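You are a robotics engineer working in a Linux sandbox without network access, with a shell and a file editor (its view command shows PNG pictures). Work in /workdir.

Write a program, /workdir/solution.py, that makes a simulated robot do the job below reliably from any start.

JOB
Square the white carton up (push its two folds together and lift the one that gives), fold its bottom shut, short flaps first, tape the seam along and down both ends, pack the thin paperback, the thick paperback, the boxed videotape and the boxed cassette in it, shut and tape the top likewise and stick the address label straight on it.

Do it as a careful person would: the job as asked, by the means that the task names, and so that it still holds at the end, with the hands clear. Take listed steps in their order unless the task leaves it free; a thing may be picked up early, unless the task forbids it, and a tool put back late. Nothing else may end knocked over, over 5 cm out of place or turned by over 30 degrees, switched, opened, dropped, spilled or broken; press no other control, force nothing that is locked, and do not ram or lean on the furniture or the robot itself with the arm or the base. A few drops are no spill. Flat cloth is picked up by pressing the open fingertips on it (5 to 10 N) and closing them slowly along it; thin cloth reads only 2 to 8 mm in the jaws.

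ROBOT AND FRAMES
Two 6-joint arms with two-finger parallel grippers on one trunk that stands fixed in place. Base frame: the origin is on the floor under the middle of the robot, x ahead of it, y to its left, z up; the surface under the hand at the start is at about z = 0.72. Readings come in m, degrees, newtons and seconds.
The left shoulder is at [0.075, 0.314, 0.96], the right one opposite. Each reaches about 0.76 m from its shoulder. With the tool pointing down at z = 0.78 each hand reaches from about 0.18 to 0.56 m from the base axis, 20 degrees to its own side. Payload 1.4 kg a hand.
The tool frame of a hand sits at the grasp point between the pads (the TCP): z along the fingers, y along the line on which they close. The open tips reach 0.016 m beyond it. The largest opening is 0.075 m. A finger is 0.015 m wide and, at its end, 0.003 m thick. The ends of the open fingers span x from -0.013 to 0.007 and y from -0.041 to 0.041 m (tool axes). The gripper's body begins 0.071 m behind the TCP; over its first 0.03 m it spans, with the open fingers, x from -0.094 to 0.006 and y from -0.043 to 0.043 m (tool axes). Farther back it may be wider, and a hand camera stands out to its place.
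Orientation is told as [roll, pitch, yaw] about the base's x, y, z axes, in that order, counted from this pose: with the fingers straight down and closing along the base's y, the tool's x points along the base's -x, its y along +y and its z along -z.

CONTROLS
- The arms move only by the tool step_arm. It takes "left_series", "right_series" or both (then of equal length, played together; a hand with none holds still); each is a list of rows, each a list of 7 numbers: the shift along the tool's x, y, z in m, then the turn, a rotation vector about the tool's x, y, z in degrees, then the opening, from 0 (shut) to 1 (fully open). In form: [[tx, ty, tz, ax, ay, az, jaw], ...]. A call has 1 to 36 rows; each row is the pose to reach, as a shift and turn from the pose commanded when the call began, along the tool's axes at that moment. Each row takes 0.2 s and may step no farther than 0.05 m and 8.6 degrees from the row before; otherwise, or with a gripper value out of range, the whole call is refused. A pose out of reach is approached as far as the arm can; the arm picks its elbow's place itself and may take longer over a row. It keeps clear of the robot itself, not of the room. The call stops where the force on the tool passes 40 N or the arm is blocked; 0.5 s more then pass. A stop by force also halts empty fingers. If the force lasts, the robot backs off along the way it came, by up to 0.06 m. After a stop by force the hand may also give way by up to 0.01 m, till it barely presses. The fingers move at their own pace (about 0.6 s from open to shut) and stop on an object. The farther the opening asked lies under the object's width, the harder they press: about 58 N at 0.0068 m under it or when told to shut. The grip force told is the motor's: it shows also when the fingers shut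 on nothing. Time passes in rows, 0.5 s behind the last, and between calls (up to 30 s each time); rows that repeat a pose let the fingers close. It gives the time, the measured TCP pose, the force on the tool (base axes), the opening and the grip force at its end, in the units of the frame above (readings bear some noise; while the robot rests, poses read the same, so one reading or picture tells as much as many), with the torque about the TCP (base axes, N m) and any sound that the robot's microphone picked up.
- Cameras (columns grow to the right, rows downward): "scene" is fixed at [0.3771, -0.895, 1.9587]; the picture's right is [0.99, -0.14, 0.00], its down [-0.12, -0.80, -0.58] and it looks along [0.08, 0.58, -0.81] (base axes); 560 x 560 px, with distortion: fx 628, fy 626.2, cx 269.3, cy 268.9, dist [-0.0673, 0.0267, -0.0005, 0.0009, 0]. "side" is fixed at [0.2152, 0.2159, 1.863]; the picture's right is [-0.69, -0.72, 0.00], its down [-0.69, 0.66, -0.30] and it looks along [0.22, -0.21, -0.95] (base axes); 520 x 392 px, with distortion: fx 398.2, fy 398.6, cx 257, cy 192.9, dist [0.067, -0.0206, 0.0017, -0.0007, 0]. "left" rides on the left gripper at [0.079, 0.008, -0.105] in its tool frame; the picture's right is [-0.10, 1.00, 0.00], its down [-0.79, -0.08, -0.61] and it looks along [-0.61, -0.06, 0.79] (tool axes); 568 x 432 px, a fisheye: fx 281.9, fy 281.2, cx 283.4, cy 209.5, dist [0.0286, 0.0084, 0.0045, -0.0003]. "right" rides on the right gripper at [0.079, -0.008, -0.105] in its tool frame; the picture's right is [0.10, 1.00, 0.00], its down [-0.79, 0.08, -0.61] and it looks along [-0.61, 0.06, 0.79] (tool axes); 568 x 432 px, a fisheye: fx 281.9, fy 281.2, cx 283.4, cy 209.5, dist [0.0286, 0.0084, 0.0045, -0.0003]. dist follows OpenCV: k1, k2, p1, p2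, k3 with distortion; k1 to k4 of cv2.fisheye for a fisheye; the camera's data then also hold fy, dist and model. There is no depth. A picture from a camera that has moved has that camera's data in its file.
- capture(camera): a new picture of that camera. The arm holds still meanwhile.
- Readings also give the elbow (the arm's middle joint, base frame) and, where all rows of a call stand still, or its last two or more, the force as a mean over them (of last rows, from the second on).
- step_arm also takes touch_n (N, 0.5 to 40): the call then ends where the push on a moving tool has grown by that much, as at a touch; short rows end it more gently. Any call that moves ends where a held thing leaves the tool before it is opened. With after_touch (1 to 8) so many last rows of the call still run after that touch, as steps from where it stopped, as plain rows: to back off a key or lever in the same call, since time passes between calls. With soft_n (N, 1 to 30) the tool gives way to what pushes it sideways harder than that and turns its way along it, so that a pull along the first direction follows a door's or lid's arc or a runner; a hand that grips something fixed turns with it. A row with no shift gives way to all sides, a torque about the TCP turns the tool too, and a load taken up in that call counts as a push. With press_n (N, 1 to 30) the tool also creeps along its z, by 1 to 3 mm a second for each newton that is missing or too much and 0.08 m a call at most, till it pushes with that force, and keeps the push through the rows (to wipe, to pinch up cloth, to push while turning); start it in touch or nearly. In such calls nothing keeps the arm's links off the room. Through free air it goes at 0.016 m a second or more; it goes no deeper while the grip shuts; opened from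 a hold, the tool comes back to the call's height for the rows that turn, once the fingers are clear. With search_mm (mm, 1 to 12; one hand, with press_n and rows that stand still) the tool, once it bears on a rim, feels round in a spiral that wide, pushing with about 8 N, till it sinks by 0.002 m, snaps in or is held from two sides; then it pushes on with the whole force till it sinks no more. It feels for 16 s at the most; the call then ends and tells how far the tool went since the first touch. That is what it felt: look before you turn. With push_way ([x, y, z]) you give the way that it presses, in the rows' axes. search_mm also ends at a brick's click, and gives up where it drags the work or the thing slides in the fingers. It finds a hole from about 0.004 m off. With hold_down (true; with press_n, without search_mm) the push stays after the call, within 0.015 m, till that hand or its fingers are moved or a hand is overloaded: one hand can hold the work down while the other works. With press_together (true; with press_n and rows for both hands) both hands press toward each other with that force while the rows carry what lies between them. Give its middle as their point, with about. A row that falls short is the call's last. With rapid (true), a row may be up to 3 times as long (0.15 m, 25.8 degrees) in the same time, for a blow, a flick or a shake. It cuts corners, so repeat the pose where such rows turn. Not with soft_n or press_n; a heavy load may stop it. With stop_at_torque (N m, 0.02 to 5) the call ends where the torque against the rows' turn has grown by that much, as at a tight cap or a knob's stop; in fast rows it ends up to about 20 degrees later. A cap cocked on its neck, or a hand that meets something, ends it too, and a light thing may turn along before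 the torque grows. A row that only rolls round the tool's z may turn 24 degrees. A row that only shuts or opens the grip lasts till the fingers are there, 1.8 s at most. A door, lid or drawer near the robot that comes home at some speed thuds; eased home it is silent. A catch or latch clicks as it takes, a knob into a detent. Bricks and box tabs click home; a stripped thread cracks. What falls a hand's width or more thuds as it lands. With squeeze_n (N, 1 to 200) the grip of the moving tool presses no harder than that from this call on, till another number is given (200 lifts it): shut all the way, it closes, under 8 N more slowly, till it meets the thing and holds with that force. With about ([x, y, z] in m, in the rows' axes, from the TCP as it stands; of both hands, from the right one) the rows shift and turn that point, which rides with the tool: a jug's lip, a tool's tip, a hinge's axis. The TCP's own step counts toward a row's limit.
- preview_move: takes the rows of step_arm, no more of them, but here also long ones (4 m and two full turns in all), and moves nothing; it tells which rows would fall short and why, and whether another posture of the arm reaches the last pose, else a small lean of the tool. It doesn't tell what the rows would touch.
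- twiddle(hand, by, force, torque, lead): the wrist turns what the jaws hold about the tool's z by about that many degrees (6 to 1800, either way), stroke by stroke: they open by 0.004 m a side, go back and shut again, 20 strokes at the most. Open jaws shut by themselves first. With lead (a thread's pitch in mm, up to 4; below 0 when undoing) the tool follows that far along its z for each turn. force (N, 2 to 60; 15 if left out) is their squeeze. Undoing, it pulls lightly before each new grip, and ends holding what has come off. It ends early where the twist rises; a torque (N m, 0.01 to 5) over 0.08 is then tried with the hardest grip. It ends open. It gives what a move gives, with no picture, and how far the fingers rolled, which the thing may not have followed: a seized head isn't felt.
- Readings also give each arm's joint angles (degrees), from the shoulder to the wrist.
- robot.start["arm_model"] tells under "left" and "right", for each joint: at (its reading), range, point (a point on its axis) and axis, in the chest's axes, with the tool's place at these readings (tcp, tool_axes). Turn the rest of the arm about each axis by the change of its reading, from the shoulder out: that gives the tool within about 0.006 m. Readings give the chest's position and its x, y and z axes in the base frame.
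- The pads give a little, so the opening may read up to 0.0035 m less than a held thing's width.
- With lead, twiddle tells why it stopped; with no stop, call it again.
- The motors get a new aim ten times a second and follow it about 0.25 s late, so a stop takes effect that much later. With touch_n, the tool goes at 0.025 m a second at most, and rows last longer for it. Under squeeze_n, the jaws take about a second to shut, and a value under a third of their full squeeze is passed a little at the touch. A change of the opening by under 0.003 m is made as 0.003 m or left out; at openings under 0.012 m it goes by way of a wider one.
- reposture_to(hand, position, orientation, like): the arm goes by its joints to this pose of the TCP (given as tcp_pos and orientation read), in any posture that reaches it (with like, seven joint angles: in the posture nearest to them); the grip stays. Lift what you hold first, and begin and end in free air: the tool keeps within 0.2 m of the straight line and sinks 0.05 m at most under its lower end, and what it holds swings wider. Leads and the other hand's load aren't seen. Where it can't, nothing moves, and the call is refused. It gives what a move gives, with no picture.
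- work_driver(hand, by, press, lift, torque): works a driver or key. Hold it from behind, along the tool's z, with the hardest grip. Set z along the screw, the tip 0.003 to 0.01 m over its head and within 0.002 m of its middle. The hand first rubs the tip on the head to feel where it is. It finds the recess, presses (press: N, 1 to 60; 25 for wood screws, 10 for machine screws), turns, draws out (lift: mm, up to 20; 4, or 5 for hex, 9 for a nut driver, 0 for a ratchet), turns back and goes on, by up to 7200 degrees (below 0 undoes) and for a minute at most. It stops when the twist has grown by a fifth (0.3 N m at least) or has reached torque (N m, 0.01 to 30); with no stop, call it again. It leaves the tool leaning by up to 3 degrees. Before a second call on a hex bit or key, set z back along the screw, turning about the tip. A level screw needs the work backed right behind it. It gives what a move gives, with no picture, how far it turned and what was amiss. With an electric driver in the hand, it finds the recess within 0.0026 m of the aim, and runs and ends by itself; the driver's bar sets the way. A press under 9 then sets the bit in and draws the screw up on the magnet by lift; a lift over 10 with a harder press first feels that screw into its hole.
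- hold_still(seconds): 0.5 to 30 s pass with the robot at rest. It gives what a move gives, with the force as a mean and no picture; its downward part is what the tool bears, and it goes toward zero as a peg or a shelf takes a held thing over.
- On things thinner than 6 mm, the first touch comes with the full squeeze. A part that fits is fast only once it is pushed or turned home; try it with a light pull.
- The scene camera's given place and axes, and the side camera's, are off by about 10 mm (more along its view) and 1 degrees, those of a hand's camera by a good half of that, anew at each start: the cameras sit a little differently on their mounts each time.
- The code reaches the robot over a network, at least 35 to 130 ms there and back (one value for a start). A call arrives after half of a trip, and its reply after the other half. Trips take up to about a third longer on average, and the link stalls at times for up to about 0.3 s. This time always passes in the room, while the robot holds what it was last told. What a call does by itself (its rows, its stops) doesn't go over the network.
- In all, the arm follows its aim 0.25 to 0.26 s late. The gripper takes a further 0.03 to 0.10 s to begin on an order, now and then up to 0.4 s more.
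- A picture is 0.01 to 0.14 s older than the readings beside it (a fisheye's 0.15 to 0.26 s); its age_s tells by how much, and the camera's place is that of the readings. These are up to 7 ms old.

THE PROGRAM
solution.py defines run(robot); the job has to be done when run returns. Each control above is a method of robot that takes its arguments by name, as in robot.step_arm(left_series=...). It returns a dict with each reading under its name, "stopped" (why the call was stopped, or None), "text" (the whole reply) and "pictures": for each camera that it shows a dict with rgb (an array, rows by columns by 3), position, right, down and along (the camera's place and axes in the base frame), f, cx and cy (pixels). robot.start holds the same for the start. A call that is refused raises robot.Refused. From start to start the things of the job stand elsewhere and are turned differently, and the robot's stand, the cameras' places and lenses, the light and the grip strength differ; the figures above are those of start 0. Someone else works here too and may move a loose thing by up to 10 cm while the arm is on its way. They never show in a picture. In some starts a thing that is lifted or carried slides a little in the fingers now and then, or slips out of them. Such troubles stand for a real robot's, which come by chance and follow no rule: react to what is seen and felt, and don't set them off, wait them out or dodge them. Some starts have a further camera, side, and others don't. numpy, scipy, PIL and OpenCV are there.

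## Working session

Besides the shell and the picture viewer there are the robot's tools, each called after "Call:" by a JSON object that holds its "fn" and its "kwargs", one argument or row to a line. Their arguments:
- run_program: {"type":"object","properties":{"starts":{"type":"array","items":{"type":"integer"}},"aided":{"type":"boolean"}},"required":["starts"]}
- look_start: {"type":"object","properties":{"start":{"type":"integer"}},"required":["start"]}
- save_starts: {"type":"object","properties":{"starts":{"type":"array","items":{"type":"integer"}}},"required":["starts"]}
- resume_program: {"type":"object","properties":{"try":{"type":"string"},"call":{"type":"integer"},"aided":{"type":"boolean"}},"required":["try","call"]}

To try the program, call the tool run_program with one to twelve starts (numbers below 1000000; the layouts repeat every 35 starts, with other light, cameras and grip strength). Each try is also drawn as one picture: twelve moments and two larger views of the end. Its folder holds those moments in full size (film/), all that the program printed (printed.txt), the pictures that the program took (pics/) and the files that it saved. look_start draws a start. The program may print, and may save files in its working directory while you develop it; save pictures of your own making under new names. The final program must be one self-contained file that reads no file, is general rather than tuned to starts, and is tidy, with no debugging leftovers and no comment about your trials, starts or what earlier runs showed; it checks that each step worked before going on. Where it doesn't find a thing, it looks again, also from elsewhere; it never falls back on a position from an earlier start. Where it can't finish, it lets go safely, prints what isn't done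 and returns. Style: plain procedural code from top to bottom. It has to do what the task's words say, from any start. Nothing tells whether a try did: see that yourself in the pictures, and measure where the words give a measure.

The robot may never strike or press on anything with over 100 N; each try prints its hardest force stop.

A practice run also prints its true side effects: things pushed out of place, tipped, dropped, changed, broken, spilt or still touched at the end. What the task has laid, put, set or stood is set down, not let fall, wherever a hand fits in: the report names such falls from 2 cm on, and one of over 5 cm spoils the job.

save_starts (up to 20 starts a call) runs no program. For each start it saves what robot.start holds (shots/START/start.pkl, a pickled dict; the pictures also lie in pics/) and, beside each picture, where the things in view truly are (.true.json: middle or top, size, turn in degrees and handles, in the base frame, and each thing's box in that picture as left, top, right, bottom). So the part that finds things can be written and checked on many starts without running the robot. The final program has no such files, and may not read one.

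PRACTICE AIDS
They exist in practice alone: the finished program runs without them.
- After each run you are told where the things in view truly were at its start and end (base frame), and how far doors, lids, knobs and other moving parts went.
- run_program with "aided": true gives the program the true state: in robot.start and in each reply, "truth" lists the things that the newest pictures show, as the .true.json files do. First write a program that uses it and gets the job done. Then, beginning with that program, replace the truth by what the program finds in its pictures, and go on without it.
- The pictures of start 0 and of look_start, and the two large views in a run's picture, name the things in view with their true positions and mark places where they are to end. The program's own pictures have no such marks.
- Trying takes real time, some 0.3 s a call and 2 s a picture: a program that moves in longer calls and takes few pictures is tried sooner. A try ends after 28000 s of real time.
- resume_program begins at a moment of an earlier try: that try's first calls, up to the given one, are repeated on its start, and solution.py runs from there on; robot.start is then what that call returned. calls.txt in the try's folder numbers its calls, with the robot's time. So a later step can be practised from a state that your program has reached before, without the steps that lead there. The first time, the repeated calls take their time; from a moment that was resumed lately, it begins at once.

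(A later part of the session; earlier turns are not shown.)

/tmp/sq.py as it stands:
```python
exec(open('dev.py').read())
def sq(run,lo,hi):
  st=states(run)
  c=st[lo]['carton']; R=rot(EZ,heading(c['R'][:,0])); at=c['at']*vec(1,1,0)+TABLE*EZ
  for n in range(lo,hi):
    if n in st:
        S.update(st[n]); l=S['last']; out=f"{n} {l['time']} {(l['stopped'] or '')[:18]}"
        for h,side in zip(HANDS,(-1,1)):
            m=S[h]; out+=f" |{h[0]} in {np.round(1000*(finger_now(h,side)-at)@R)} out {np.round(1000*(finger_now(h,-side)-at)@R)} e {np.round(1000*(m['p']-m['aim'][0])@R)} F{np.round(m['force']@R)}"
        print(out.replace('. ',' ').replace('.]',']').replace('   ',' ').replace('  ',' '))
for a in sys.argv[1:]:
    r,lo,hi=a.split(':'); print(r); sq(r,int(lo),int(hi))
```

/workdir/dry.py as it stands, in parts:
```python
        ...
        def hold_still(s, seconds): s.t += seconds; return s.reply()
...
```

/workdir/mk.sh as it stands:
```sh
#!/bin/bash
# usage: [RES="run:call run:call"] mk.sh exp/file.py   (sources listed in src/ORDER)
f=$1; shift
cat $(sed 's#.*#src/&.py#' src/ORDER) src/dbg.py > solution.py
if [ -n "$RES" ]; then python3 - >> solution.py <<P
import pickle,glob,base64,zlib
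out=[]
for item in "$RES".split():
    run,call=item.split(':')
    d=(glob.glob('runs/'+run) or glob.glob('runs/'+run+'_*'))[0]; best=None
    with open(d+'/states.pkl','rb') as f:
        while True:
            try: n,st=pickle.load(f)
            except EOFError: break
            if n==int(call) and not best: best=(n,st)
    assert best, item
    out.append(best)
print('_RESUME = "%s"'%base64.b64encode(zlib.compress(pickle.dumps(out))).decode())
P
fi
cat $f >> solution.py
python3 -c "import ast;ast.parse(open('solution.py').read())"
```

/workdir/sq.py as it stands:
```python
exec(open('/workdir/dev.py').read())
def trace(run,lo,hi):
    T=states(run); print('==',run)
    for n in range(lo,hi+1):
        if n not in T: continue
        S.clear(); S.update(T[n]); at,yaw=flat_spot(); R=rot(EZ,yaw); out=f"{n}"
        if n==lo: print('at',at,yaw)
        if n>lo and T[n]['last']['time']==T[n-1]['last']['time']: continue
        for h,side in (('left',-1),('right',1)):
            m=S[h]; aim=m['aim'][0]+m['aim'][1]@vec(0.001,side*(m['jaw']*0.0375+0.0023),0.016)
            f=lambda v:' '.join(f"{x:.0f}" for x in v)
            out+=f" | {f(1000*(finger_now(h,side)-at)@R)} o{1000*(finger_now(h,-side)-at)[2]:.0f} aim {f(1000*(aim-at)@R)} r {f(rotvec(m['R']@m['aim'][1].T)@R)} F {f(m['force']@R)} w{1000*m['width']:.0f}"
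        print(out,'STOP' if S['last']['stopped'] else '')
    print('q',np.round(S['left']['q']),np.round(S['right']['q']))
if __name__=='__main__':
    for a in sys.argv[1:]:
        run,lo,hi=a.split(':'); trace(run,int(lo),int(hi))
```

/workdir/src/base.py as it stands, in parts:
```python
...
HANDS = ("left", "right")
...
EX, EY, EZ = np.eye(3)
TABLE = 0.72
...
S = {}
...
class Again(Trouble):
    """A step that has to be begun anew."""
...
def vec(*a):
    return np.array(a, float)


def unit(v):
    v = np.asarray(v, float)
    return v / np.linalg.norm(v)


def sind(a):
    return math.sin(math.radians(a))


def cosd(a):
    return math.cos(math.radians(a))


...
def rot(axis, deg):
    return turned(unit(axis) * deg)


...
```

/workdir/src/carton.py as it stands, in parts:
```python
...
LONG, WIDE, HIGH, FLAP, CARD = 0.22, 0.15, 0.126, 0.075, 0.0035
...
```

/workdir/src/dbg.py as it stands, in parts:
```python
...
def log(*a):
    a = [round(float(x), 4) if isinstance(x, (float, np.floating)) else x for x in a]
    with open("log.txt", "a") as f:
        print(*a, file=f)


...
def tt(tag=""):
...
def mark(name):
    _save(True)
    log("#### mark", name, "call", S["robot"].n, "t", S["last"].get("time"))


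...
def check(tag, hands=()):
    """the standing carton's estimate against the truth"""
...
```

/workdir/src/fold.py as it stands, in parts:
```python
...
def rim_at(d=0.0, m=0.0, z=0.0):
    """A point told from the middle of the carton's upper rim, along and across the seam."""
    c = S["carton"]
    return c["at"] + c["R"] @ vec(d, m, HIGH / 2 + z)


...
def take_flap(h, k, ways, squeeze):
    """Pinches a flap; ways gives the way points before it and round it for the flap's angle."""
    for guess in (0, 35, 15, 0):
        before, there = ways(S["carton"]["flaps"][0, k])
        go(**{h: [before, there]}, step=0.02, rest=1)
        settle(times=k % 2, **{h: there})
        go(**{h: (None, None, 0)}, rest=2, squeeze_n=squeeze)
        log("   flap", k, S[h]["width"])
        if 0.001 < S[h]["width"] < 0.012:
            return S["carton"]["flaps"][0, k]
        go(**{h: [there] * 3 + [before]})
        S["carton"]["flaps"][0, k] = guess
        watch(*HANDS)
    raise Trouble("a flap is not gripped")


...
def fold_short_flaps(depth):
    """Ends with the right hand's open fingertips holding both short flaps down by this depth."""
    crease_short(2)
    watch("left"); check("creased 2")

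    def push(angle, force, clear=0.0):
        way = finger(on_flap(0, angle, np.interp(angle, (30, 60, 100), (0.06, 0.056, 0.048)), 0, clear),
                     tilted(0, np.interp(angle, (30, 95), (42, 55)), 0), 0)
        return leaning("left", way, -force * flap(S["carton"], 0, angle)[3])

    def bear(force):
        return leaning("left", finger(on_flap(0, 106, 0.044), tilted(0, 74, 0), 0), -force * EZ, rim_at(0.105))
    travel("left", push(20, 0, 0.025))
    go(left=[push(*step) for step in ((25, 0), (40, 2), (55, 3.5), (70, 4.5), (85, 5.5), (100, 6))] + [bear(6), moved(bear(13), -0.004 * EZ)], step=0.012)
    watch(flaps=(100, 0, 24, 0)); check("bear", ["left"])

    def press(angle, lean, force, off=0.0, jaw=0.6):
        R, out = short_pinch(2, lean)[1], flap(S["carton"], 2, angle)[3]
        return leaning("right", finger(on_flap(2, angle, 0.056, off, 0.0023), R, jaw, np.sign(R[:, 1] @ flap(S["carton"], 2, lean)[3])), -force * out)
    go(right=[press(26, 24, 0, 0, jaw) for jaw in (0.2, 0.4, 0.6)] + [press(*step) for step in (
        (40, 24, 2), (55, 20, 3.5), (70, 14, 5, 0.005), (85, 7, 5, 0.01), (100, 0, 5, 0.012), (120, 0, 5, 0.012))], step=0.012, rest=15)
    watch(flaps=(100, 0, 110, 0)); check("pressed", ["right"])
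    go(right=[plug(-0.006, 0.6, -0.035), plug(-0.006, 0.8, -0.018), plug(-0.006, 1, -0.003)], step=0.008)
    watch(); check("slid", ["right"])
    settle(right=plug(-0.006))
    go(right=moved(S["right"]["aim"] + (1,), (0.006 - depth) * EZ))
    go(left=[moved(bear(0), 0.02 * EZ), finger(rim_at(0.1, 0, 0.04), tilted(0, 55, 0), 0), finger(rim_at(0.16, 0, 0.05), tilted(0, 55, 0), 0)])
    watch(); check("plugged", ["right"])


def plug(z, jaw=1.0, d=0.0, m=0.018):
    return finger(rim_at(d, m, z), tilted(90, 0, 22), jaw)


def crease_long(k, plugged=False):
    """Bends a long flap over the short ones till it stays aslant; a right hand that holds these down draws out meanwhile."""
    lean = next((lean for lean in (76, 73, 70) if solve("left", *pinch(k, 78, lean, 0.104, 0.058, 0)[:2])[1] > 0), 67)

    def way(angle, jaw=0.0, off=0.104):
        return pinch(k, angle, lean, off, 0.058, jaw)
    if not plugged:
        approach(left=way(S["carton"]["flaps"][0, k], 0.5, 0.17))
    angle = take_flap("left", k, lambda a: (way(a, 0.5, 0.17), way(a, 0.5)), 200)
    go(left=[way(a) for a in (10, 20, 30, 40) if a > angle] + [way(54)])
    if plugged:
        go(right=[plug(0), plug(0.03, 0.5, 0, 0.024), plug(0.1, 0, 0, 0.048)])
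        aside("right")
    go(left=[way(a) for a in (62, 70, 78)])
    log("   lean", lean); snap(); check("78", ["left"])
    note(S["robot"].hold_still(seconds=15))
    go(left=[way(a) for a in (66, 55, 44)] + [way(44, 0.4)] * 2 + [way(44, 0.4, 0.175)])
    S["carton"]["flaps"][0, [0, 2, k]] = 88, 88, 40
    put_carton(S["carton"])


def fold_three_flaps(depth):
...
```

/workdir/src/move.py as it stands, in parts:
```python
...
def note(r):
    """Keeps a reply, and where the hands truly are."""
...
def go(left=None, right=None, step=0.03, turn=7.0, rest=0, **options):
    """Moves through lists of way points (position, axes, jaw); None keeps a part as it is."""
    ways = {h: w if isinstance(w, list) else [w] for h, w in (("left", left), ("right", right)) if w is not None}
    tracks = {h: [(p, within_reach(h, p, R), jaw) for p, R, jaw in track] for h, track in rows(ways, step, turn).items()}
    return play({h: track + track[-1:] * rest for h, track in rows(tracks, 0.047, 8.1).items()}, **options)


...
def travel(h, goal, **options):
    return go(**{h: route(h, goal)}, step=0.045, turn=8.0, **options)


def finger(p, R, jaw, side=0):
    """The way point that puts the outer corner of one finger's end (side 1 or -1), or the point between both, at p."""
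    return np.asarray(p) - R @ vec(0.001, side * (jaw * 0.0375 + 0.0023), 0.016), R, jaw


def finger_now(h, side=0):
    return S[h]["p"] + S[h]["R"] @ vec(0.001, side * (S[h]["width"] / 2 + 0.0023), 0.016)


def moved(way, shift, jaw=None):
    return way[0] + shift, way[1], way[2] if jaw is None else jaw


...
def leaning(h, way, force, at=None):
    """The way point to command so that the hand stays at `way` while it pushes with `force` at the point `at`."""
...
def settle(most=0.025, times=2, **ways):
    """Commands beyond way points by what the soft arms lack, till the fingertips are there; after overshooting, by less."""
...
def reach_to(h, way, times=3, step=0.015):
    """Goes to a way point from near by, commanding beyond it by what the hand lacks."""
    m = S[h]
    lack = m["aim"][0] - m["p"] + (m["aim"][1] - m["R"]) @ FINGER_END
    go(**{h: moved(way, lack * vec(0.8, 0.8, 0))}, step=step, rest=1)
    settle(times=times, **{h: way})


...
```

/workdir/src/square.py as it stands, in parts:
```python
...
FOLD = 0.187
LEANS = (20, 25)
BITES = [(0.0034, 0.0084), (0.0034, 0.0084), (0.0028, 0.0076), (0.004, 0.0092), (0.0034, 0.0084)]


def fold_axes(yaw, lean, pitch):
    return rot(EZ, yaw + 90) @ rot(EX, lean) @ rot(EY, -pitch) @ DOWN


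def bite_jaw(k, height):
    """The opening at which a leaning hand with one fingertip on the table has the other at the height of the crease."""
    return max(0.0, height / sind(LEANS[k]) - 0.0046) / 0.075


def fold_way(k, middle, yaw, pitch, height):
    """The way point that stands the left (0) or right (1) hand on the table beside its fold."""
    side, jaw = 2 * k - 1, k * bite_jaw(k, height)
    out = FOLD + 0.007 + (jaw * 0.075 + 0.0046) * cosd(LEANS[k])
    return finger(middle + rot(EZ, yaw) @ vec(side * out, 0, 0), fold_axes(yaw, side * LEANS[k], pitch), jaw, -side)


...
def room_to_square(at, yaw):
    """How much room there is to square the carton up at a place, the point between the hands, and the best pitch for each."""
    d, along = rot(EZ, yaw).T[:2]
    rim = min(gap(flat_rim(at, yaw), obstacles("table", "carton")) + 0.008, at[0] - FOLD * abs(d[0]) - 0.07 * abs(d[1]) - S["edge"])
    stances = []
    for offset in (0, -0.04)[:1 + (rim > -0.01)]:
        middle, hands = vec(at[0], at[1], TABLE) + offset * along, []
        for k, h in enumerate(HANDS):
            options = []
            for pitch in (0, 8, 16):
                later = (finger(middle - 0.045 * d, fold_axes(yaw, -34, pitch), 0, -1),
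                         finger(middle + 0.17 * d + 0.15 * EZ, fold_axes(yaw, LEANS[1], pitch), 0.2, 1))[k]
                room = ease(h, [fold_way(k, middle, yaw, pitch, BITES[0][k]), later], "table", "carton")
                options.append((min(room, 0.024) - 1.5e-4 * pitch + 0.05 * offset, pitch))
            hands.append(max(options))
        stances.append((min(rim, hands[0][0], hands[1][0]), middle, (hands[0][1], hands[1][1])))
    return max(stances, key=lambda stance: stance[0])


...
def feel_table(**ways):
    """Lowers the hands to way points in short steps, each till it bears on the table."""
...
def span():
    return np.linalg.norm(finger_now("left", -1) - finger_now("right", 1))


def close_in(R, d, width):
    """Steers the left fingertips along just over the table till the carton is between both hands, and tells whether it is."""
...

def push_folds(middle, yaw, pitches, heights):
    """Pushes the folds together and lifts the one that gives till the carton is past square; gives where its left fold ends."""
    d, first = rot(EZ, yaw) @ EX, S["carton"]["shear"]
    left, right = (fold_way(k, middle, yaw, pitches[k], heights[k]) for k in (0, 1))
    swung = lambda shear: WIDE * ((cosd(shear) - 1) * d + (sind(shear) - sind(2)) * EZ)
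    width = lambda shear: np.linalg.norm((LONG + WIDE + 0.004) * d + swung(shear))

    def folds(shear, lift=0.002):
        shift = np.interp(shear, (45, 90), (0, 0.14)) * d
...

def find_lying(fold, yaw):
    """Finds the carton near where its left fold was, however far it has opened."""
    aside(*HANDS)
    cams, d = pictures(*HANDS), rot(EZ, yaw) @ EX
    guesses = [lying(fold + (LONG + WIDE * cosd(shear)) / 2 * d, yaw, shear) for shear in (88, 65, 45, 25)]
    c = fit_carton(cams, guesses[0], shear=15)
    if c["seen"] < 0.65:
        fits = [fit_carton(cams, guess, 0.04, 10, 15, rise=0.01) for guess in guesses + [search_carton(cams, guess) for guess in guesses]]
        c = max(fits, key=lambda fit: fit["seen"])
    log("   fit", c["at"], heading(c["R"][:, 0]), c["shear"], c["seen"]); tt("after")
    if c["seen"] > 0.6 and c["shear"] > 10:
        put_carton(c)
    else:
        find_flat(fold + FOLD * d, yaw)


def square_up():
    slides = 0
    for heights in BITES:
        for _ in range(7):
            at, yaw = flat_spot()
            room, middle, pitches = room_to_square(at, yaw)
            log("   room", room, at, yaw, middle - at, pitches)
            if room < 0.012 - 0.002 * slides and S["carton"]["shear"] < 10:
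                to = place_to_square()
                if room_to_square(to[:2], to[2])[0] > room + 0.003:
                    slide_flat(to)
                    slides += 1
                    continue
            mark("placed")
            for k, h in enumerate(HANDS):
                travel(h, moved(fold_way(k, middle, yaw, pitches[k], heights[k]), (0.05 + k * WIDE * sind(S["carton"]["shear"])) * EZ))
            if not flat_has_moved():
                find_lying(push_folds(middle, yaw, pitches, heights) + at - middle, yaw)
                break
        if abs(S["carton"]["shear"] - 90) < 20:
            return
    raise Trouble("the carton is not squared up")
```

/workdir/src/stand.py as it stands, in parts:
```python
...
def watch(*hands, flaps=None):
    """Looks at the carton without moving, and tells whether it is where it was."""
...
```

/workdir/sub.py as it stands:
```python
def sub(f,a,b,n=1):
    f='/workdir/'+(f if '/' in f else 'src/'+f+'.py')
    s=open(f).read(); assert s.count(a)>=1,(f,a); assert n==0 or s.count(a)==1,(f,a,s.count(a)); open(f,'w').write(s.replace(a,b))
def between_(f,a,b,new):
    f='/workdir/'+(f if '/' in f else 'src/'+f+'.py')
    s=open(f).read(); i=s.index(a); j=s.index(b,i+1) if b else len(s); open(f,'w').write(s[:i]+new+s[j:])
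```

```bash
cd /workdir && for f in runs/10[026]_*/log.txt; do grep -A1 -E "\[slid\]|\[plugged\]" $f | grep -E "r tip|plugged" | sed -E 's/.*\| err (\[[^]]*\]).* r([0-9]+)$/{\1 r\2}/; s/.*r tip (\[[^]]*\]) err (\[[^]]*\]).*/\1\2/' | tr -s ' ' | tr '\n' ' ' | sed "s/\[ /[/g"; echo; done | grep . | cut -c1-190; sed -n '/^def check/,/^def /p' src/dbg.py
```

```text
[-8. 13. -1.][-4. -5. 5.] {[-0. -0. -2.] r106} [0. 20. -19.][1. -2. 8.] [-10. 11. -5.][-6. -6. 1.] {[2. 0. 1.] r91} [-4. 19. -6.][-12. -7. 7.] 
[-8. 12. -3.][-5. -6. 3.] {[-0. -0. -2.] r108} [-1. 21. -20.][1. -0. 3.] [-12. 8. -2.][-9. -9. 4.] {[1. -0. -2.] r93} [-4. 16. -5.][-15. -12. 12.] 
[-9. 13. -6.][-5. -5. 0.] {[-1. -0. -3.] r109} [-2. 23. -22.][-1. -1. 2.] [-15. 9. -3.][-10. -9. 3.] {[-1. -1. 0.] r93} [-4. 19. -7.][-15. -9. 9.] 
[-6. 14. -6.][-4. -3. -0.] {[-2. 0. -4.] r109} [-1. 21. -22.][-1. 1. 2.] [-12. 10. -4.][-8. -7. 2.] {[0. -0. 0.] r93} [1. 19. -6.][-6. -6. 8.] 
[-7. 12. -5.][-5. -6. 1.] {[-4. -2. -5.] r107} [2. 22. -19.][1. -1. 4.] [-12. 8. -3.][-9. -10. 2.] {[-1. -1. -1.] r93} [-2. 18. -7.][-9. -8. 7.] 
[-8. 11. -4.][-4. -3. 2.] {[-1. -2. -3.] r108} [-3. 24. -23.][-0. -1. 2.] [-12. 9. -4.][-8. -9. 2.] {[-1. -1. -4.] r94} [-2. 17. -7.][-9. -8. 6.] 
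[-8. 16. -3.][-4. -3. 3.] {[1. 2. 0.] r102} [-0. 20. -21.][0. -2. 4.] [-12. 12. -6.][-8. -6. 0.] {[2. 1. 3.] r92} [2. 19. -7.][-5. -4. 5.] 
[-7. 12. -2.][-4. -5. 3.] {[1. -1. -2.] r107} [-1. 21. -19.][-1. -1. 5.] [-8. 9. -1.][-6. -7. 5.] {[3. 0. 2.] r93} [0. 14. -5.][-8. -15. 13.] 
[-11. 13. -5.][-6. -6. 1.] {[4. -3. 0.] r100} [1. 23. -20.][1. 0. 4.] [-12. 11. -5.][-9. -6. 1.] {[-0. -1. 1.] r93} [-2. 16. -6.][-10. -9. 7.] 
[-9. 13. -7.][-6. -2. -1.] {[1. -2. -0.] r79} [6. 21. -21.][4. -1. 2.] [-9. 11. -4.][-6. -6. 2.] {[-0. -1. -0.] r92} [-3. 17. -7.][-9. -8. 7.] 
[-9. 13. -2.][-5. -6. 4.] {[-11. 5. -3.] r107} [-1. 19. -20.][-2. 0. 3.] [-13. 11. -5.][-9. -7. 1.] {[0. -1. -2.] r94} [-5. 18. -7.][-8. -7. 6.] 
[-7. 11. -6.][-4. -7. 0.] {[-1. 1. 1.] r105} [-1. 22. -21.][0. 2. 2.] [-9. 14. -6.][-5. -5. -0.] {[0. -0. 2.] r92} [0. 20. -8.][-5. -2. 4.] 
[-7. 13. -4.][-3. -3. 2.] {[-0. -2. -0.] r100} [3. 19. -21.][1. -2. 5.] [-10. 11. -1.][-6. -7. 4.] {[1. -0. -2.] r93} [-6. 14. -4.][-14. -12. 11.] 
[-7. 12. -3.][-4. -6. 3.] {[-1. -0. -2.] r106} [-2. 21. -20.][0. -2. 4.] [-8. 11. -6.][-5. -6. -0.] {[1. -0. -1.] r93} [-1. 18. -7.][-5. -6. 5.] 
[-8. 14. -3.][-5. -3. 2.] {[-2. -3. -4.] r107} [-0. 21. -20.][-0. -0. 2.] 
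[-7. 13. -2.][-5. -4. 4.] {[1. -3. -3.] r105} [-1. 20. -19.][1. -2. 6.] [-11. 10. -3.][-7. -8. 3.] {[-0. -1. -2.] r94} [-2. 18. -7.][-8. -7. 8.] 
[-8. 14. -2.][-5. -4. 4.] {[1. -2. -3.] r104} [2. 20. -22.][1. -3. 5.] [-13. 10. -6.][-8. -7. 0.] {[-1. -0. -3.] r91} [-4. 16. -4.][-17. -10. 10.] 
[-6. 12. -7.][-3. -3. -0.] {[-1. -2. 0.] r108} [-3. 22. -22.][0. -1. 1.] [-12. 10. -4.][-8. -7. 2.] {[-0. 1. 3.] r93} [-0. 17. -5.][-7. -7. 8.] 
[-8. 13. -2.][-5. -4. 3.] {[-0. -1. -1.] r105} [-1. 22. -20.][1. 1. 4.] [-11. 11. -6.][-9. -6. 0.] {[-1. 0. 2.] r93} [2. 18. -7.][-6. -5. 5.] 
[-7. 14. -5.][-3. -3. 1.] {[-2. -1. -1.] r101} [3. 23. -23.][2. 2. 1.] [-9. 14. -3.][-6. -4. 3.] {[-1. 1. 1.] r91} [-1. 18. -7.][-8. -4. 8.] 
[-7. 13. -6.][-4. -4. -0.] {[-1. -2. -1.] r108} [-1. 22. -21.][-1. -2. 3.] [-11. 9. -3.][-8. -8. 3.] {[-1. -2. -0.] r92} [-4. 16. -5.][-13. -11. 11.] 
[-9. 10. -3.][-5. -7. 3.] {[1. -0. -1.] r106} [1. 24. -20.][-1. -2. 4.] [-16. 10. -4.][-11. -7. 2.] {[1. -0. 1.] r53} [5. 21. -7.][-1. -2. 7.] 
[-7. 13. -4.][-4. -4. 2.] {[-1. -2. -3.] r105} [0. 21. -20.][-0. -2. 4.] [-11. 9. -4.][-7. -8. 2.] {[2. -1. -4.] r90} [-6. 11. -2.][-18. -18. 13.] 
[-7. 11. -4.][-4. -4. 1.] {[1. -1. -0.] r102} [3. 21. -21.][1. -3. 4.] [-13. 10. -4.][-9. -8. 2.] {[0. -1. 1.] r93} [0. 18. -6.][-7. -7. 8.] 
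[-7. 13. -3.][-5. -4. 2.] {[-1. -0. -1.] r109} [-1. 24. -24.][-3. 1. -1.] [-12. 10. -4.][-10. -7. 2.] {[-1. 0. 2.] r93} [-0. 18. -6.][-5. -8. 8.] 
[-9. 12. -2.][-6. -6. 4.] {[1. 1. -4.] r107} [1. 21. -19.][-1. -2. 4.] [-12. 8. -3.][-9. -9. 3.] {[0. 0. -2.] r94} [-2. 17. -7.][-10. -9. 7.] 
[-7. 12. -2.][-3. -5. 4.] {[1. 0. -1.] r106} [1. 24. -21.][3. -1. 4.] [-11. 16. -5.][-7. -6. 1.] {[2. 2. 0.] r92} [-1. 17. -5.][-7. -6. 8.] 
def check(tag, hands=()):
    """the standing carton's estimate against the truth"""
    c, T = S["carton"], truth()
    out = f"   [{tag}] t={S['last'].get('time')} n={S['robot'].n} at {np.round(c['at'] * 1000)} az {heading(c['R'][:, 0]):.1f} sh {c['shear']:.0f} fl {np.round(c['flaps'][0])} seen {c.get('seen', 0):.2f}"
    t = T.get("white carton")
    if t and t["fresh"]:
        R, _ = S.get("frame", (np.eye(2), 0))
        w = mine(t["centre"]); k = 1 if (w - c["at"]) @ c["R"][:, 1] > 0 else 3
        mid, _, o = wall(c, k)
        out += f" | err {np.round(1000 * (mid + o * CARD / 2 - w) @ c['R'])} {wrapped(heading(c['R'][:, 0]) - t['yaw'] - heading(R[:, 0]), 180):.1f} tilt {t['tilt']}"
    end = "top" if not S["racked"] else "bottom"
    out += " | " + " ".join(f"{n.split()[2][0]}{t['now']:.0f}" for n, t in sorted(T.items()) if t["fresh"] and (end + " flap" in n or "left wall" in n))
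    log(out)
    for h in hands:
        top = c["at"] + HIGH / 2 * c["R"][:, 2]
        log("       ", h[0], "tip", np.round(1000 * (finger_now(h) - top) @ c["R"]), "err", np.round(1000 * (S[h]["p"] - S[h]["aim"][0]) @ c["R"]),
            "rerr", np.round(rotvec(S[h]["R"] @ S[h]["aim"][1].T) @ c["R"]), "F", np.round(S[h]["force"] @ c["R"]), "w", S[h]["width"])


def true_grip():
```

```bash
cd /workdir && cat rooms.py; cat src/things.py
```

```text
exec(open('/workdir/dev.py').read())
EDGE={1:.27,4:.26,5:.21,8:.26,10:.26,11:.26,12:.31,13:.26,14:.31,15:.26,16:.26,17:.21,18:.32,19:.26,20:.26,21:.27,22:.26,23:.26,24:.32,25:.2,26:.27,27:.31,9:.32,30:.32,31:.27,32:.26,33:.32,34:.26,28:.32,2:.21,7:.32}
for s in map(int,sys.argv[1:]):
    setup(s); S['edge']=EDGE.get(s,.27); t=time.time(); at,yaw=flat_spot(); r0=room_to_square(at,yaw)[0]; to=place_to_square(); r,m,p=room_to_square(to[:2],to[2])
    print(s,'now',round(r0,3),at[:2].round(3),round(yaw),'best',round(r,3),to.round(3),'off',round(np.linalg.norm(m[:2]-to[:2]),2),p,'path',round(slide_path(to)[1],3),round(time.time()-t),'s',flush=True)


# ---------------------------------------------------------------- the things on the table

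BOARD = [(0.728, "warm", 1.0, oblong(0, 0, 0.34, 0.27)), (0.728, "warm", -1.0, oblong(0, 0, 0.326, 0.256))]
PLATE = [(RACK_FLOOR, "warm", 1.5, oblong(0, 0, 0.2, 0.205))]
RACK = PLATE + [spine(name, item["slot"]) for name, item in ITEMS.items()]
HANDLE = 0.757


def standing(spot, parts):
    """Boxes (x, y, length, width, top) that stand on the table round a spot (place, turn)."""
    R = rot(EZ, spot[1])
    return [box(spot[0] + R @ vec(x, y, (top - TABLE) / 2), (length, width, top - TABLE), R) for x, y, length, width, top in parts]


def put(name, spot):
    """Notes where a thing stands, and the room that it takes."""
    S[name] = spot[:2]
    if name in ITEMS:
        length, width, height = ITEMS[name]["size"]
        parts = [(0, 0, length, width, RACK_FLOOR + height)]
    else:
        parts = {"gun": [(0, 0, 0.124, 0.025, 0.77), (0.06, 0, 0.025, 0.07, 0.786), (0.129, 0.027, 0.106, 0.06, 0.786),
                         (0.129, 0.027, 0.06, 0.106, 0.786), (0.205, -0.018, 0.085, 0.06, 0.786)],
                 "label": [(0.026, 0, 0.12, 0.118, 0.803)], "board": [(0, 0, 0.34, 0.27, 0.728)],
                 "rack": [(0, 0, 0.205, 0.2, 0.75)]}[name]
    S["room"][name] = standing(spot, parts)
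    if name == "label":
        S["room"][name].append(box(spot[0] + 0.082 * EZ, (0.114, 0.076, 0.004), rot(EZ, spot[1])))


def beside(spot, x, y, z=0.0):
    return spot[0] + rot(EZ, spot[1]) @ vec(x, y, z)


def put_carton(c):
    S["carton"], S["room"]["carton"] = c, panels(c)


def table_limits(cams):
    """Notes the table's near edge, and walls off what stands behind the bare table."""
    xs, ys = np.arange(0.15, 0.95, 0.01), np.arange(-0.4, 0.41, 0.05)
    points = xs[:, None, None] * EX + ys[:, None] * EY + TABLE * EZ
    votes = np.zeros(points.shape[:2], np.float32)
    for cam in cams:
        if cam["name"] in HANDS:
            red, seen = sample(cam, cv2.blur(paint(cam, "red"), (3, 3)), project(cam, points))
            votes += seen & (red - S[cam["name"]]["cast"] @ vec(1, -1, 0) < -0.13)
    covered = np.abs((points - S["carton"]["at"]) @ S["carton"]["R"])
    bare = (votes >= 2) | ((covered[..., 0] < 0.19) & (covered[..., 2] < 0.14))
    bare = bare & np.roll(bare, 1, 0)
    far = np.where(bare.any(0), xs[::-1][bare[::-1].argmax(0)], 0.6)
    S["room"]["far"] = [box((x + 0.105, y, TABLE + 0.17), (0.2, 0.05, 0.34)) for x, y in zip(far, ys) if x < 0.85]
    near = np.sort(np.where((votes >= 2).any(0), xs[(votes >= 2).argmax(0)], 1.0))
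    S["edge"] = np.median(near[near < near[2] + 0.045])


def colour_casts(cams):
    """Takes each camera's idea of white from the flat carton."""
    c = S["carton"]
    points = c["at"] + np.stack(np.meshgrid(np.linspace(-0.15, 0.15, 8), [0.005], np.linspace(-0.1, 0.1, 8)), -1)[0] @ c["R"].T
    for name in {cam["name"] for cam in cams}:
        samples = [sample(cam, cam["rgb"], project(cam, points)) for cam in cams if cam["name"] == name]
        colours = np.log(np.vstack([values[seen] for values, seen in samples] + [[(200, 200, 200)]]) + 8.0)
        S[name]["cast"] = np.clip(np.median(colours - colours.mean(1, keepdims=True), 0), -0.12, 0.12)


def viewpoint(h, target, sideways=0, least=0.3):
    """A way point from which a hand's camera sees a target clear of the fingers."""
    azimuth = heading(target - S[h]["shoulder"]) + sideways
    best = (-1, None)
    for far in least + np.arange(0, 0.21, 0.04):
        for tilt in range(-20, 46, 5):
            R = rot(EZ, azimuth) @ rot(EY, -tilt) @ DOWN
            way = (target - R @ (far * unit((-0.35, 0, 0.94)) + S[h]["mount"][0]), R, 1.0)
            merit = min(ease(h, [way]), 0.03) - 0.01 * far - 1e-5 * tilt
            best = max(best, (merit, way), key=lambda b: b[0])
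    return best[1]


def view(h, target, sideways=0, least=0.3):
    travel(h, viewpoint(h, target, sideways, least), rest=1)
    return look(h)


def aside(*hands):
    """Takes hands to their own sides, from where their cameras see the middle of the table."""
    for h in hands:
        side = (1, -1)[h == "right"]
        travel(h, (vec(0.3, side * 0.2, 1.0), rot(EZ, -40 * side) @ rot(EY, -30) @ DOWN, S[h]["jaw"]))
        if S[h]["unsure"]:
            renew(h)


def pictures(*hands):
    """New pictures of the fixed cameras and of these hands' cameras."""
    return [look(name) for name in S["fixed"] + list(hands)]


SHAPES = {"flat carton": (FLAT, 0.07), "gun": (GUN, 0.045), "label": (LABEL, 0.25), "board": (BOARD, 0.045), "rack": (RACK, 0.11)}


def spot_of(name, cams, centre, reach, yaw=0, turn=180, hands=HANDS):
    """Where a thing is; if it doesn't stand out in the pictures, the hands look for it from other sides."""
    shapes, enough = SHAPES[name]
    for h, sideways in [(h, sideways) for sideways in (0, 30, -30) for h in hands] + [(None, 0)]:
        at, found, contrast = find(cams, shapes, centre, reach, yaw, turn)
        log("   find", name, at[:2].round(3), round(found, 1), round(contrast, 2))
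        if contrast > enough:
            return at, wrapped(found)
        if h:
            cams, reach = cams + [view(h, vec(*centre[:2], TABLE), sideways)], max(reach, 0.15)
    raise Trouble(f"the {name} is not found")


def has_moved(name, spot, cams, better=1.25):
    """Whether a thing stands out much better somewhere else than where it was."""
    here = contrast_at(cams, SHAPES[name][0], spot[0], 0.008, spot[1] + vec(-3, 0, 3), 0.004)[2]
    return contrast_at(cams, SHAPES[name][0], spot[0], 0.12, spot[1] + np.arange(-30, 31, 3), 0.004)[2] > better * here


def put_rack(spot):
    """Notes where the rack stands with the items that are still in it, and how it looks with them."""
    put("rack", spot)
    for name in S.setdefault("racked", list(ITEMS)):
        put(name, (beside(spot, 0, ITEMS[name]["slot"]), spot[1]))
    SHAPES["rack"] = PLATE + [spine(name, ITEMS[name]["slot"]) for name in S["racked"]], 0.05 + 0.025 * len(S["racked"])


def find_things():
    for _ in range(2):
        cams = survey()
        if calibrate(cams):
            break
    put_carton(lying(*spot_of("flat carton", cams, (0.5, 0.05), 0.3), 2))
    colour_casts(cams)
    table_limits(cams)
    put("board", spot_of("board", cams, (0.47, -0.36), 0.2, 0, 45, ["right"]))
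    put("gun", spot_of("gun", cams, S["board"][0], 0.2, hands=["right"]))
    put("label", spot_of("label", cams, S["board"][0], 0.2, S["board"][1], 90, ["right"]))
    put_rack(spot_of("rack", cams, (0.5, 0.35), 0.28, hands=["left"]))
```

```bash
cd /workdir && (python3 rooms.py 0 5 8 10 26 27 > /tmp/a.txt &) ; sed 's/^EDGE=/exec(open("\/workdir\/src\/square.py").read().replace("(0, -0.04)[","(0, -0.03)["))\nEDGE=/' rooms.py > /tmp/r2.py; python3 /tmp/r2.py 0 5 8 10 26 27; sleep 5; echo; cat /tmp/a.txt
```

```text
0 now -0.001 [ 0.49  -0.031] -67 best 0.009 [  0.456  -0.031 -62.663] off 0.0 (16, 16) path 0.012 3 s
5 now -0.006 [ 0.418 -0.003] -99 best 0.014 [  0.447   0.028 -63.297] off 0.03 (16, 8) path 0.011 4 s
8 now -0.016 [0.401 0.04 ] -94 best 0.008 [  0.339   0.044 -89.671] off 0.03 (8, 8) path 0.012 3 s
10 now -0.013 [ 0.449 -0.032] -74 best 0.005 [  0.533  -0.026 -78.439] off 0.0 (0, 16) path 0.011 3 s
26 now -0.026 [ 0.474 -0.009] -75 best 0.005 [  0.472  -0.023 -60.305] off 0.03 (16, 16) path 0.007 3 s
27 now -0.01 [ 0.454 -0.007] -84 best 0.004 [   0.451   -0.021 -101.638] off 0.03 (0, 0) path 0.011 3 s

0 now -0.008 [ 0.49  -0.031] -67 best 0.009 [  0.456  -0.031 -62.638] off 0.0 (16, 16) path 0.012 3 s
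5 now -0.005 [ 0.418 -0.003] -99 best 0.009 [   0.399    0.026 -109.854] off 0.0 (0, 16) path 0.011 4 s
8 now -0.015 [0.401 0.04 ] -94 best 0.007 [  0.359   0.047 -84.694] off 0.04 (0, 8) path 0.012 3 s
10 now -0.013 [ 0.449 -0.032] -74 best 0.005 [  0.533  -0.026 -78.439] off 0.0 (0, 16) path 0.011 3 s
26 now -0.026 [ 0.474 -0.009] -75 best 0.006 [   0.482   -0.026 -112.76 ] off 0.0 (16, 16) path 0.011 3 s
27 now -0.009 [ 0.454 -0.007] -84 best 0.004 [  0.439  -0.017 -95.844] off 0.04 (0, 0) path 0.011 3 s
```

```bash
cd /workdir && cat exp/sq.py && cat > /tmp/e.py <<'E'
exec(open('/workdir/sub.py').read())
sub('square','for offset in (0, -0.04)[','for offset in (0, -0.03)[')
sub('square','+ 0.05 * offset','+ 0.08 * offset')
sub('square','''BITES = [(0.0034, 0.0084), (0.0034, 0.0084), (0.0028, 0.0076), (0.004, 0.0092), (0.0034, 0.0084)]
''','''BITES = [(0.0034, 0.0084), (0.0034, 0.0084), (0.0028, 0.0076), (0.004, 0.0092), (0.0034, 0.0084), (0.0034, 0.0084)]
STRADDLE = (0.0, 0.0146)
''')
between_('square','def push_folds(','def find_lying(','''def swung(shear, d):
    """How far the fold that gives has risen from where it lay."""
    return WIDE * ((cosd(shear) - 1) * d + (sind(shear) - sind(2)) * EZ)


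def push_folds(middle, yaw, pitches, heights):
    """Pushes the folds together and lifts the one that gives till the carton is past square; gives where its left fold ends.
    A flat carton is taken by both creases and slides toward the right hand; a half open one is pushed against the left."""
    d, first, flat = rot(EZ, yaw) @ EX, S["carton"]["shear"], heights != STRADDLE
    left, right = (fold_way(k, middle, yaw, pitches[k], heights[k]) for k in (0, 1))

    def width(shear):
        return np.linalg.norm((LONG + WIDE + 0.004) * d + swung(shear, d))

    def folds(shear, lift=0.002):
        shift = flat * np.interp(shear, (45, 90), (0, 0.14)) * d
        return staying + shift + flat * np.interp(shear, (40, 45, 85, 92), (0, 0.01, 0.01, 0.005)) * EZ, rising + shift + swung(shear, d) + lift * EZ

    def left_at(p, force, lean=LEANS[0]):
        return leaning("left", finger(p, fold_axes(yaw, -lean, pitches[0]), bite_jaw(0, heights[0]), -1), force)

    def right_at(p, force, lean=LEANS[1]):
        return leaning("right", finger(p, fold_axes(yaw, lean, pitches[1]), right[2], 1), force, p)

    def squeeze(*steps):
        pairs = [(folds(shear, lift), push, np.interp(shear, (45, 92), (20, 34))) for shear, push, lift in steps]
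        return not go(left=[left_at(a, push * (unit(c - a) if flat else d - 0.5 * EZ), lean) for (a, c), push, lean in pairs],
                      right=[right_at(c, push * unit(a - c)) for (a, c), push, _ in pairs], step=0.02, turn=5)["stopped"]

    def leave():
        fold = finger_now("left", -1)
        go(**{h: [(S[h]["p"] + 0.003 * EZ, S[h]["R"]), (S[h]["p"] - 0.06 * S[h]["R"][:, 2],)] for h in HANDS}, step=0.02)
        return fold
    if flat:
        feel_table(left=left, right=right)
        rising = finger_now("right", 1)
    else:
        for back in (0.025, 0.0):
            reach_to("right", moved(right, swung(first, d) - 0.031 * d + back * (EZ + 0.4 * d)))
        feel_table(left=left)
        rising = middle + (FOLD - 0.034) * d + 0.012 * EZ
    level = finger_now("left", -1)[2] + heights[0] - 0.0046 * sind(LEANS[0])
    log("   landed", np.round(1000 * (finger_now("left", 1)[2] - TABLE), 1), np.round(1000 * (finger_now("right", -1)[2] - TABLE), 1), S["left"]["force"][2], S["right"]["force"][2], pitches)
    if flat and not close_in(left[1], d, width(2)):
        return leave()
    staying = vec(*finger_now("left", -1)[:2], level)
    if flat:
        go(left=left_at(staying, 3 * d - 6 * EZ), rest=2)
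        log("   planted", np.round(1000 * (finger_now("left", -1) - staying), 1), S["left"]["force"], span())
        go(left=left_at(staying, 11 * d - 4 * EZ), right=right_at(rising, -8 * d - 3 * EZ), step=0.02, turn=5)
        log("   bitten", np.round(1000 * (finger_now("left", -1) - staying), 1), S["left"]["force"], span())
        if not squeeze(*[(2, push, 0.02) for push in (12, 14, 17, 20, 23)], (8, 25, 0.012), (15, 21, 0.005), (25, 14, 0.002), (40, 10, 0.002)):
            return leave()
        tt("40"); log("   span", span(), np.round(1000 * (finger_now("left", -1) - staying), 1))
        if not -0.027 < span() - width(40) < 0.011:
            squeeze((20, 10, 0), (2, 8, 0), (2, 0, 0))
            return leave()
    if not squeeze(*[(shear, 8, 0.002) for shear in (45, 55, 65, 75, 85, 92) if flat] or [(shear, 8, 0.002) for shear in np.linspace(first, 92, 7)]):
        return leave()
    a, c = folds(92)
    log("   square", np.round(1000 * (finger_now("left", -1) - a), 1), S["left"]["force"], span()); tt("92")
    for sunk in np.arange(0, 0.011, 0.002):
        go(left=left_at(a, 0 * d, 34), right=right_at(c - sunk * EZ, -4 * d - 10 * EZ), step=0.01)
        log("   pressed", sunk, S["right"]["force"])
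        if S["right"]["force"][2] > 2.5:
            break
    else:
        go(right=[right_at(c + swung(shear, d) - swung(92, d), -3 * d) for shear in (80, 65, 50, 35)], step=0.02)
        return leave()
    go(left=[left_at(a - 0.03 * d + 0.02 * EZ, 0 * d, 30), left_at(a - 0.06 * d + 0.21 * EZ, 0 * d)])
    for shears in ((100, 110, 120, 130, 136), (140,), (143,)):
        go(right=[right_at(folds(shear)[1] - sunk * EZ, -4 * sind(shear) * d - 10 * EZ, 22 - (shear - 90) * 0.2) for shear in shears], step=0.02)
        log("   over", shears[-1], S["right"]["force"]); tt("over")
        if S["right"]["force"][2] > 10 or S["last"]["stopped"]:
            break
    note(S["robot"].hold_still(seconds=10))
    go(right=[right_at(folds(shear)[1], 0 * d, 12) for shear in range(135, 89, -9)], step=0.02)
    go(right=moved(S["right"]["aim"] + (None,), 0.02 * d + 0.06 * EZ))
    return a


''')
sub('square','''    if not squeeze(*[(shear, 8, 0.002) for shear in (45, 55, 65, 75, 85, 92) if flat] or [(shear, 8, 0.002) for shear in np.linspace(first, 92, 7)]):''',
'''    if not squeeze(*[(shear, 8, 0.002) for shear in ((45, 55, 65, 75, 85, 92) if flat else np.linspace(first, 92, 7))]):''')
sub('square','''            mark("placed")
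            for k, h in enumerate(HANDS):
                travel(h, moved(fold_way(k, middle, yaw, pitches[k], heights[k]), (0.05 + k * WIDE * sind(S["carton"]["shear"])) * EZ))
''','''            mark("placed")
            heights = bite if S["carton"]["shear"] < 10 else STRADDLE
            for k, h in enumerate(HANDS):
                rise = 0.05 * EZ + k * swung(S["carton"]["shear"], rot(EZ, yaw) @ EX)
                travel(h, moved(fold_way(k, middle, yaw, pitches[k], heights[k]), rise))
''')
sub('square','    for heights in BITES:','    for bite in BITES:')
# plug
sub('fold','''plug(-0.006, 1, -0.003)], step=0.008)
    watch(); check("slid", ["right"])
    settle(right=plug(-0.006))
''','''plug(-0.006, 1, -0.003), plug(-0.006, 1, -0.002, 0.025)], step=0.008)
    watch(); check("slid", ["right"])
    for _ in range(4):
        lack = (rim_at(-0.002) - finger_now("right")) @ S["carton"]["R"][:, 0]
        if abs(lack) > 0.002:
            go(right=(S["right"]["aim"][0] + np.clip(0.7 * lack, -0.004, 0.004) * S["carton"]["R"][:, 0],), step=0.003)
''')
sub('fold','''    go(left=[way(a) for a in (10, 20, 30, 40) if a > angle] + [way(54)])
    if plugged:
''','''    if plugged:
        reply, angle = go(left=[way(10), way(20)], rest=1), 20
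        log("   bent", S["left"]["width"], S["left"]["force"])
        if reply["stopped"] or S["left"]["width"] > 0.006 or not watch(flaps=(100, 0, 100, 20)):
            go(left=[way(0), way(0, 0.5), way(0, 0.5), way(0, 0.5, 0.17)])
            go(right=[plug(0.01), plug(0.04, 0.5), plug(0.1, 0, 0, 0.048)])
            S["carton"]["flaps"][0] = 50, 0, 50, 0
            raise Again("a short flap has sprung up")
    go(left=[way(a) for a in (10, 20, 30, 40) if a > angle] + [way(54)])
    if plugged:
''')
sub('fold','for guess in (0, 35, 15, 0):','for guess in (0, 35, 50, 15, 0):')
E
cp src/square.py old/square_v106.py; python3 /tmp/e.py
```

```text
def run(robot):
    begin(robot)
    if "edge" not in S:
        find_things(); align(); mark("found")
    try:
        square_up()
    except Trouble as why:
        log("TROUBLE", why)
    mark("squared")
```

```bash
cd /workdir && cat > /tmp/e.py <<'E'
exec(open('/workdir/sub.py').read())
sub('square','((100, 110, 120, 130, 136), (140,), (143,))','((100, 110, 120, 130, 138), (141,), (144,))')
sub('square','S["right"]["force"][2] > 10 or','S["right"]["force"][2] > 14 or')
E
python3 /tmp/e.py; ./mk.sh exp/sq.py && sed -i 's/for sunk in np.arange(0, 0.011, 0.002):/for sunk in (() if flat else np.arange(0, 0.011, 0.002)):/' solution.py && grep -n "for sunk" solution.py
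```

```text
1223:    for sunk in (() if flat else np.arange(0, 0.011, 0.002)):
```

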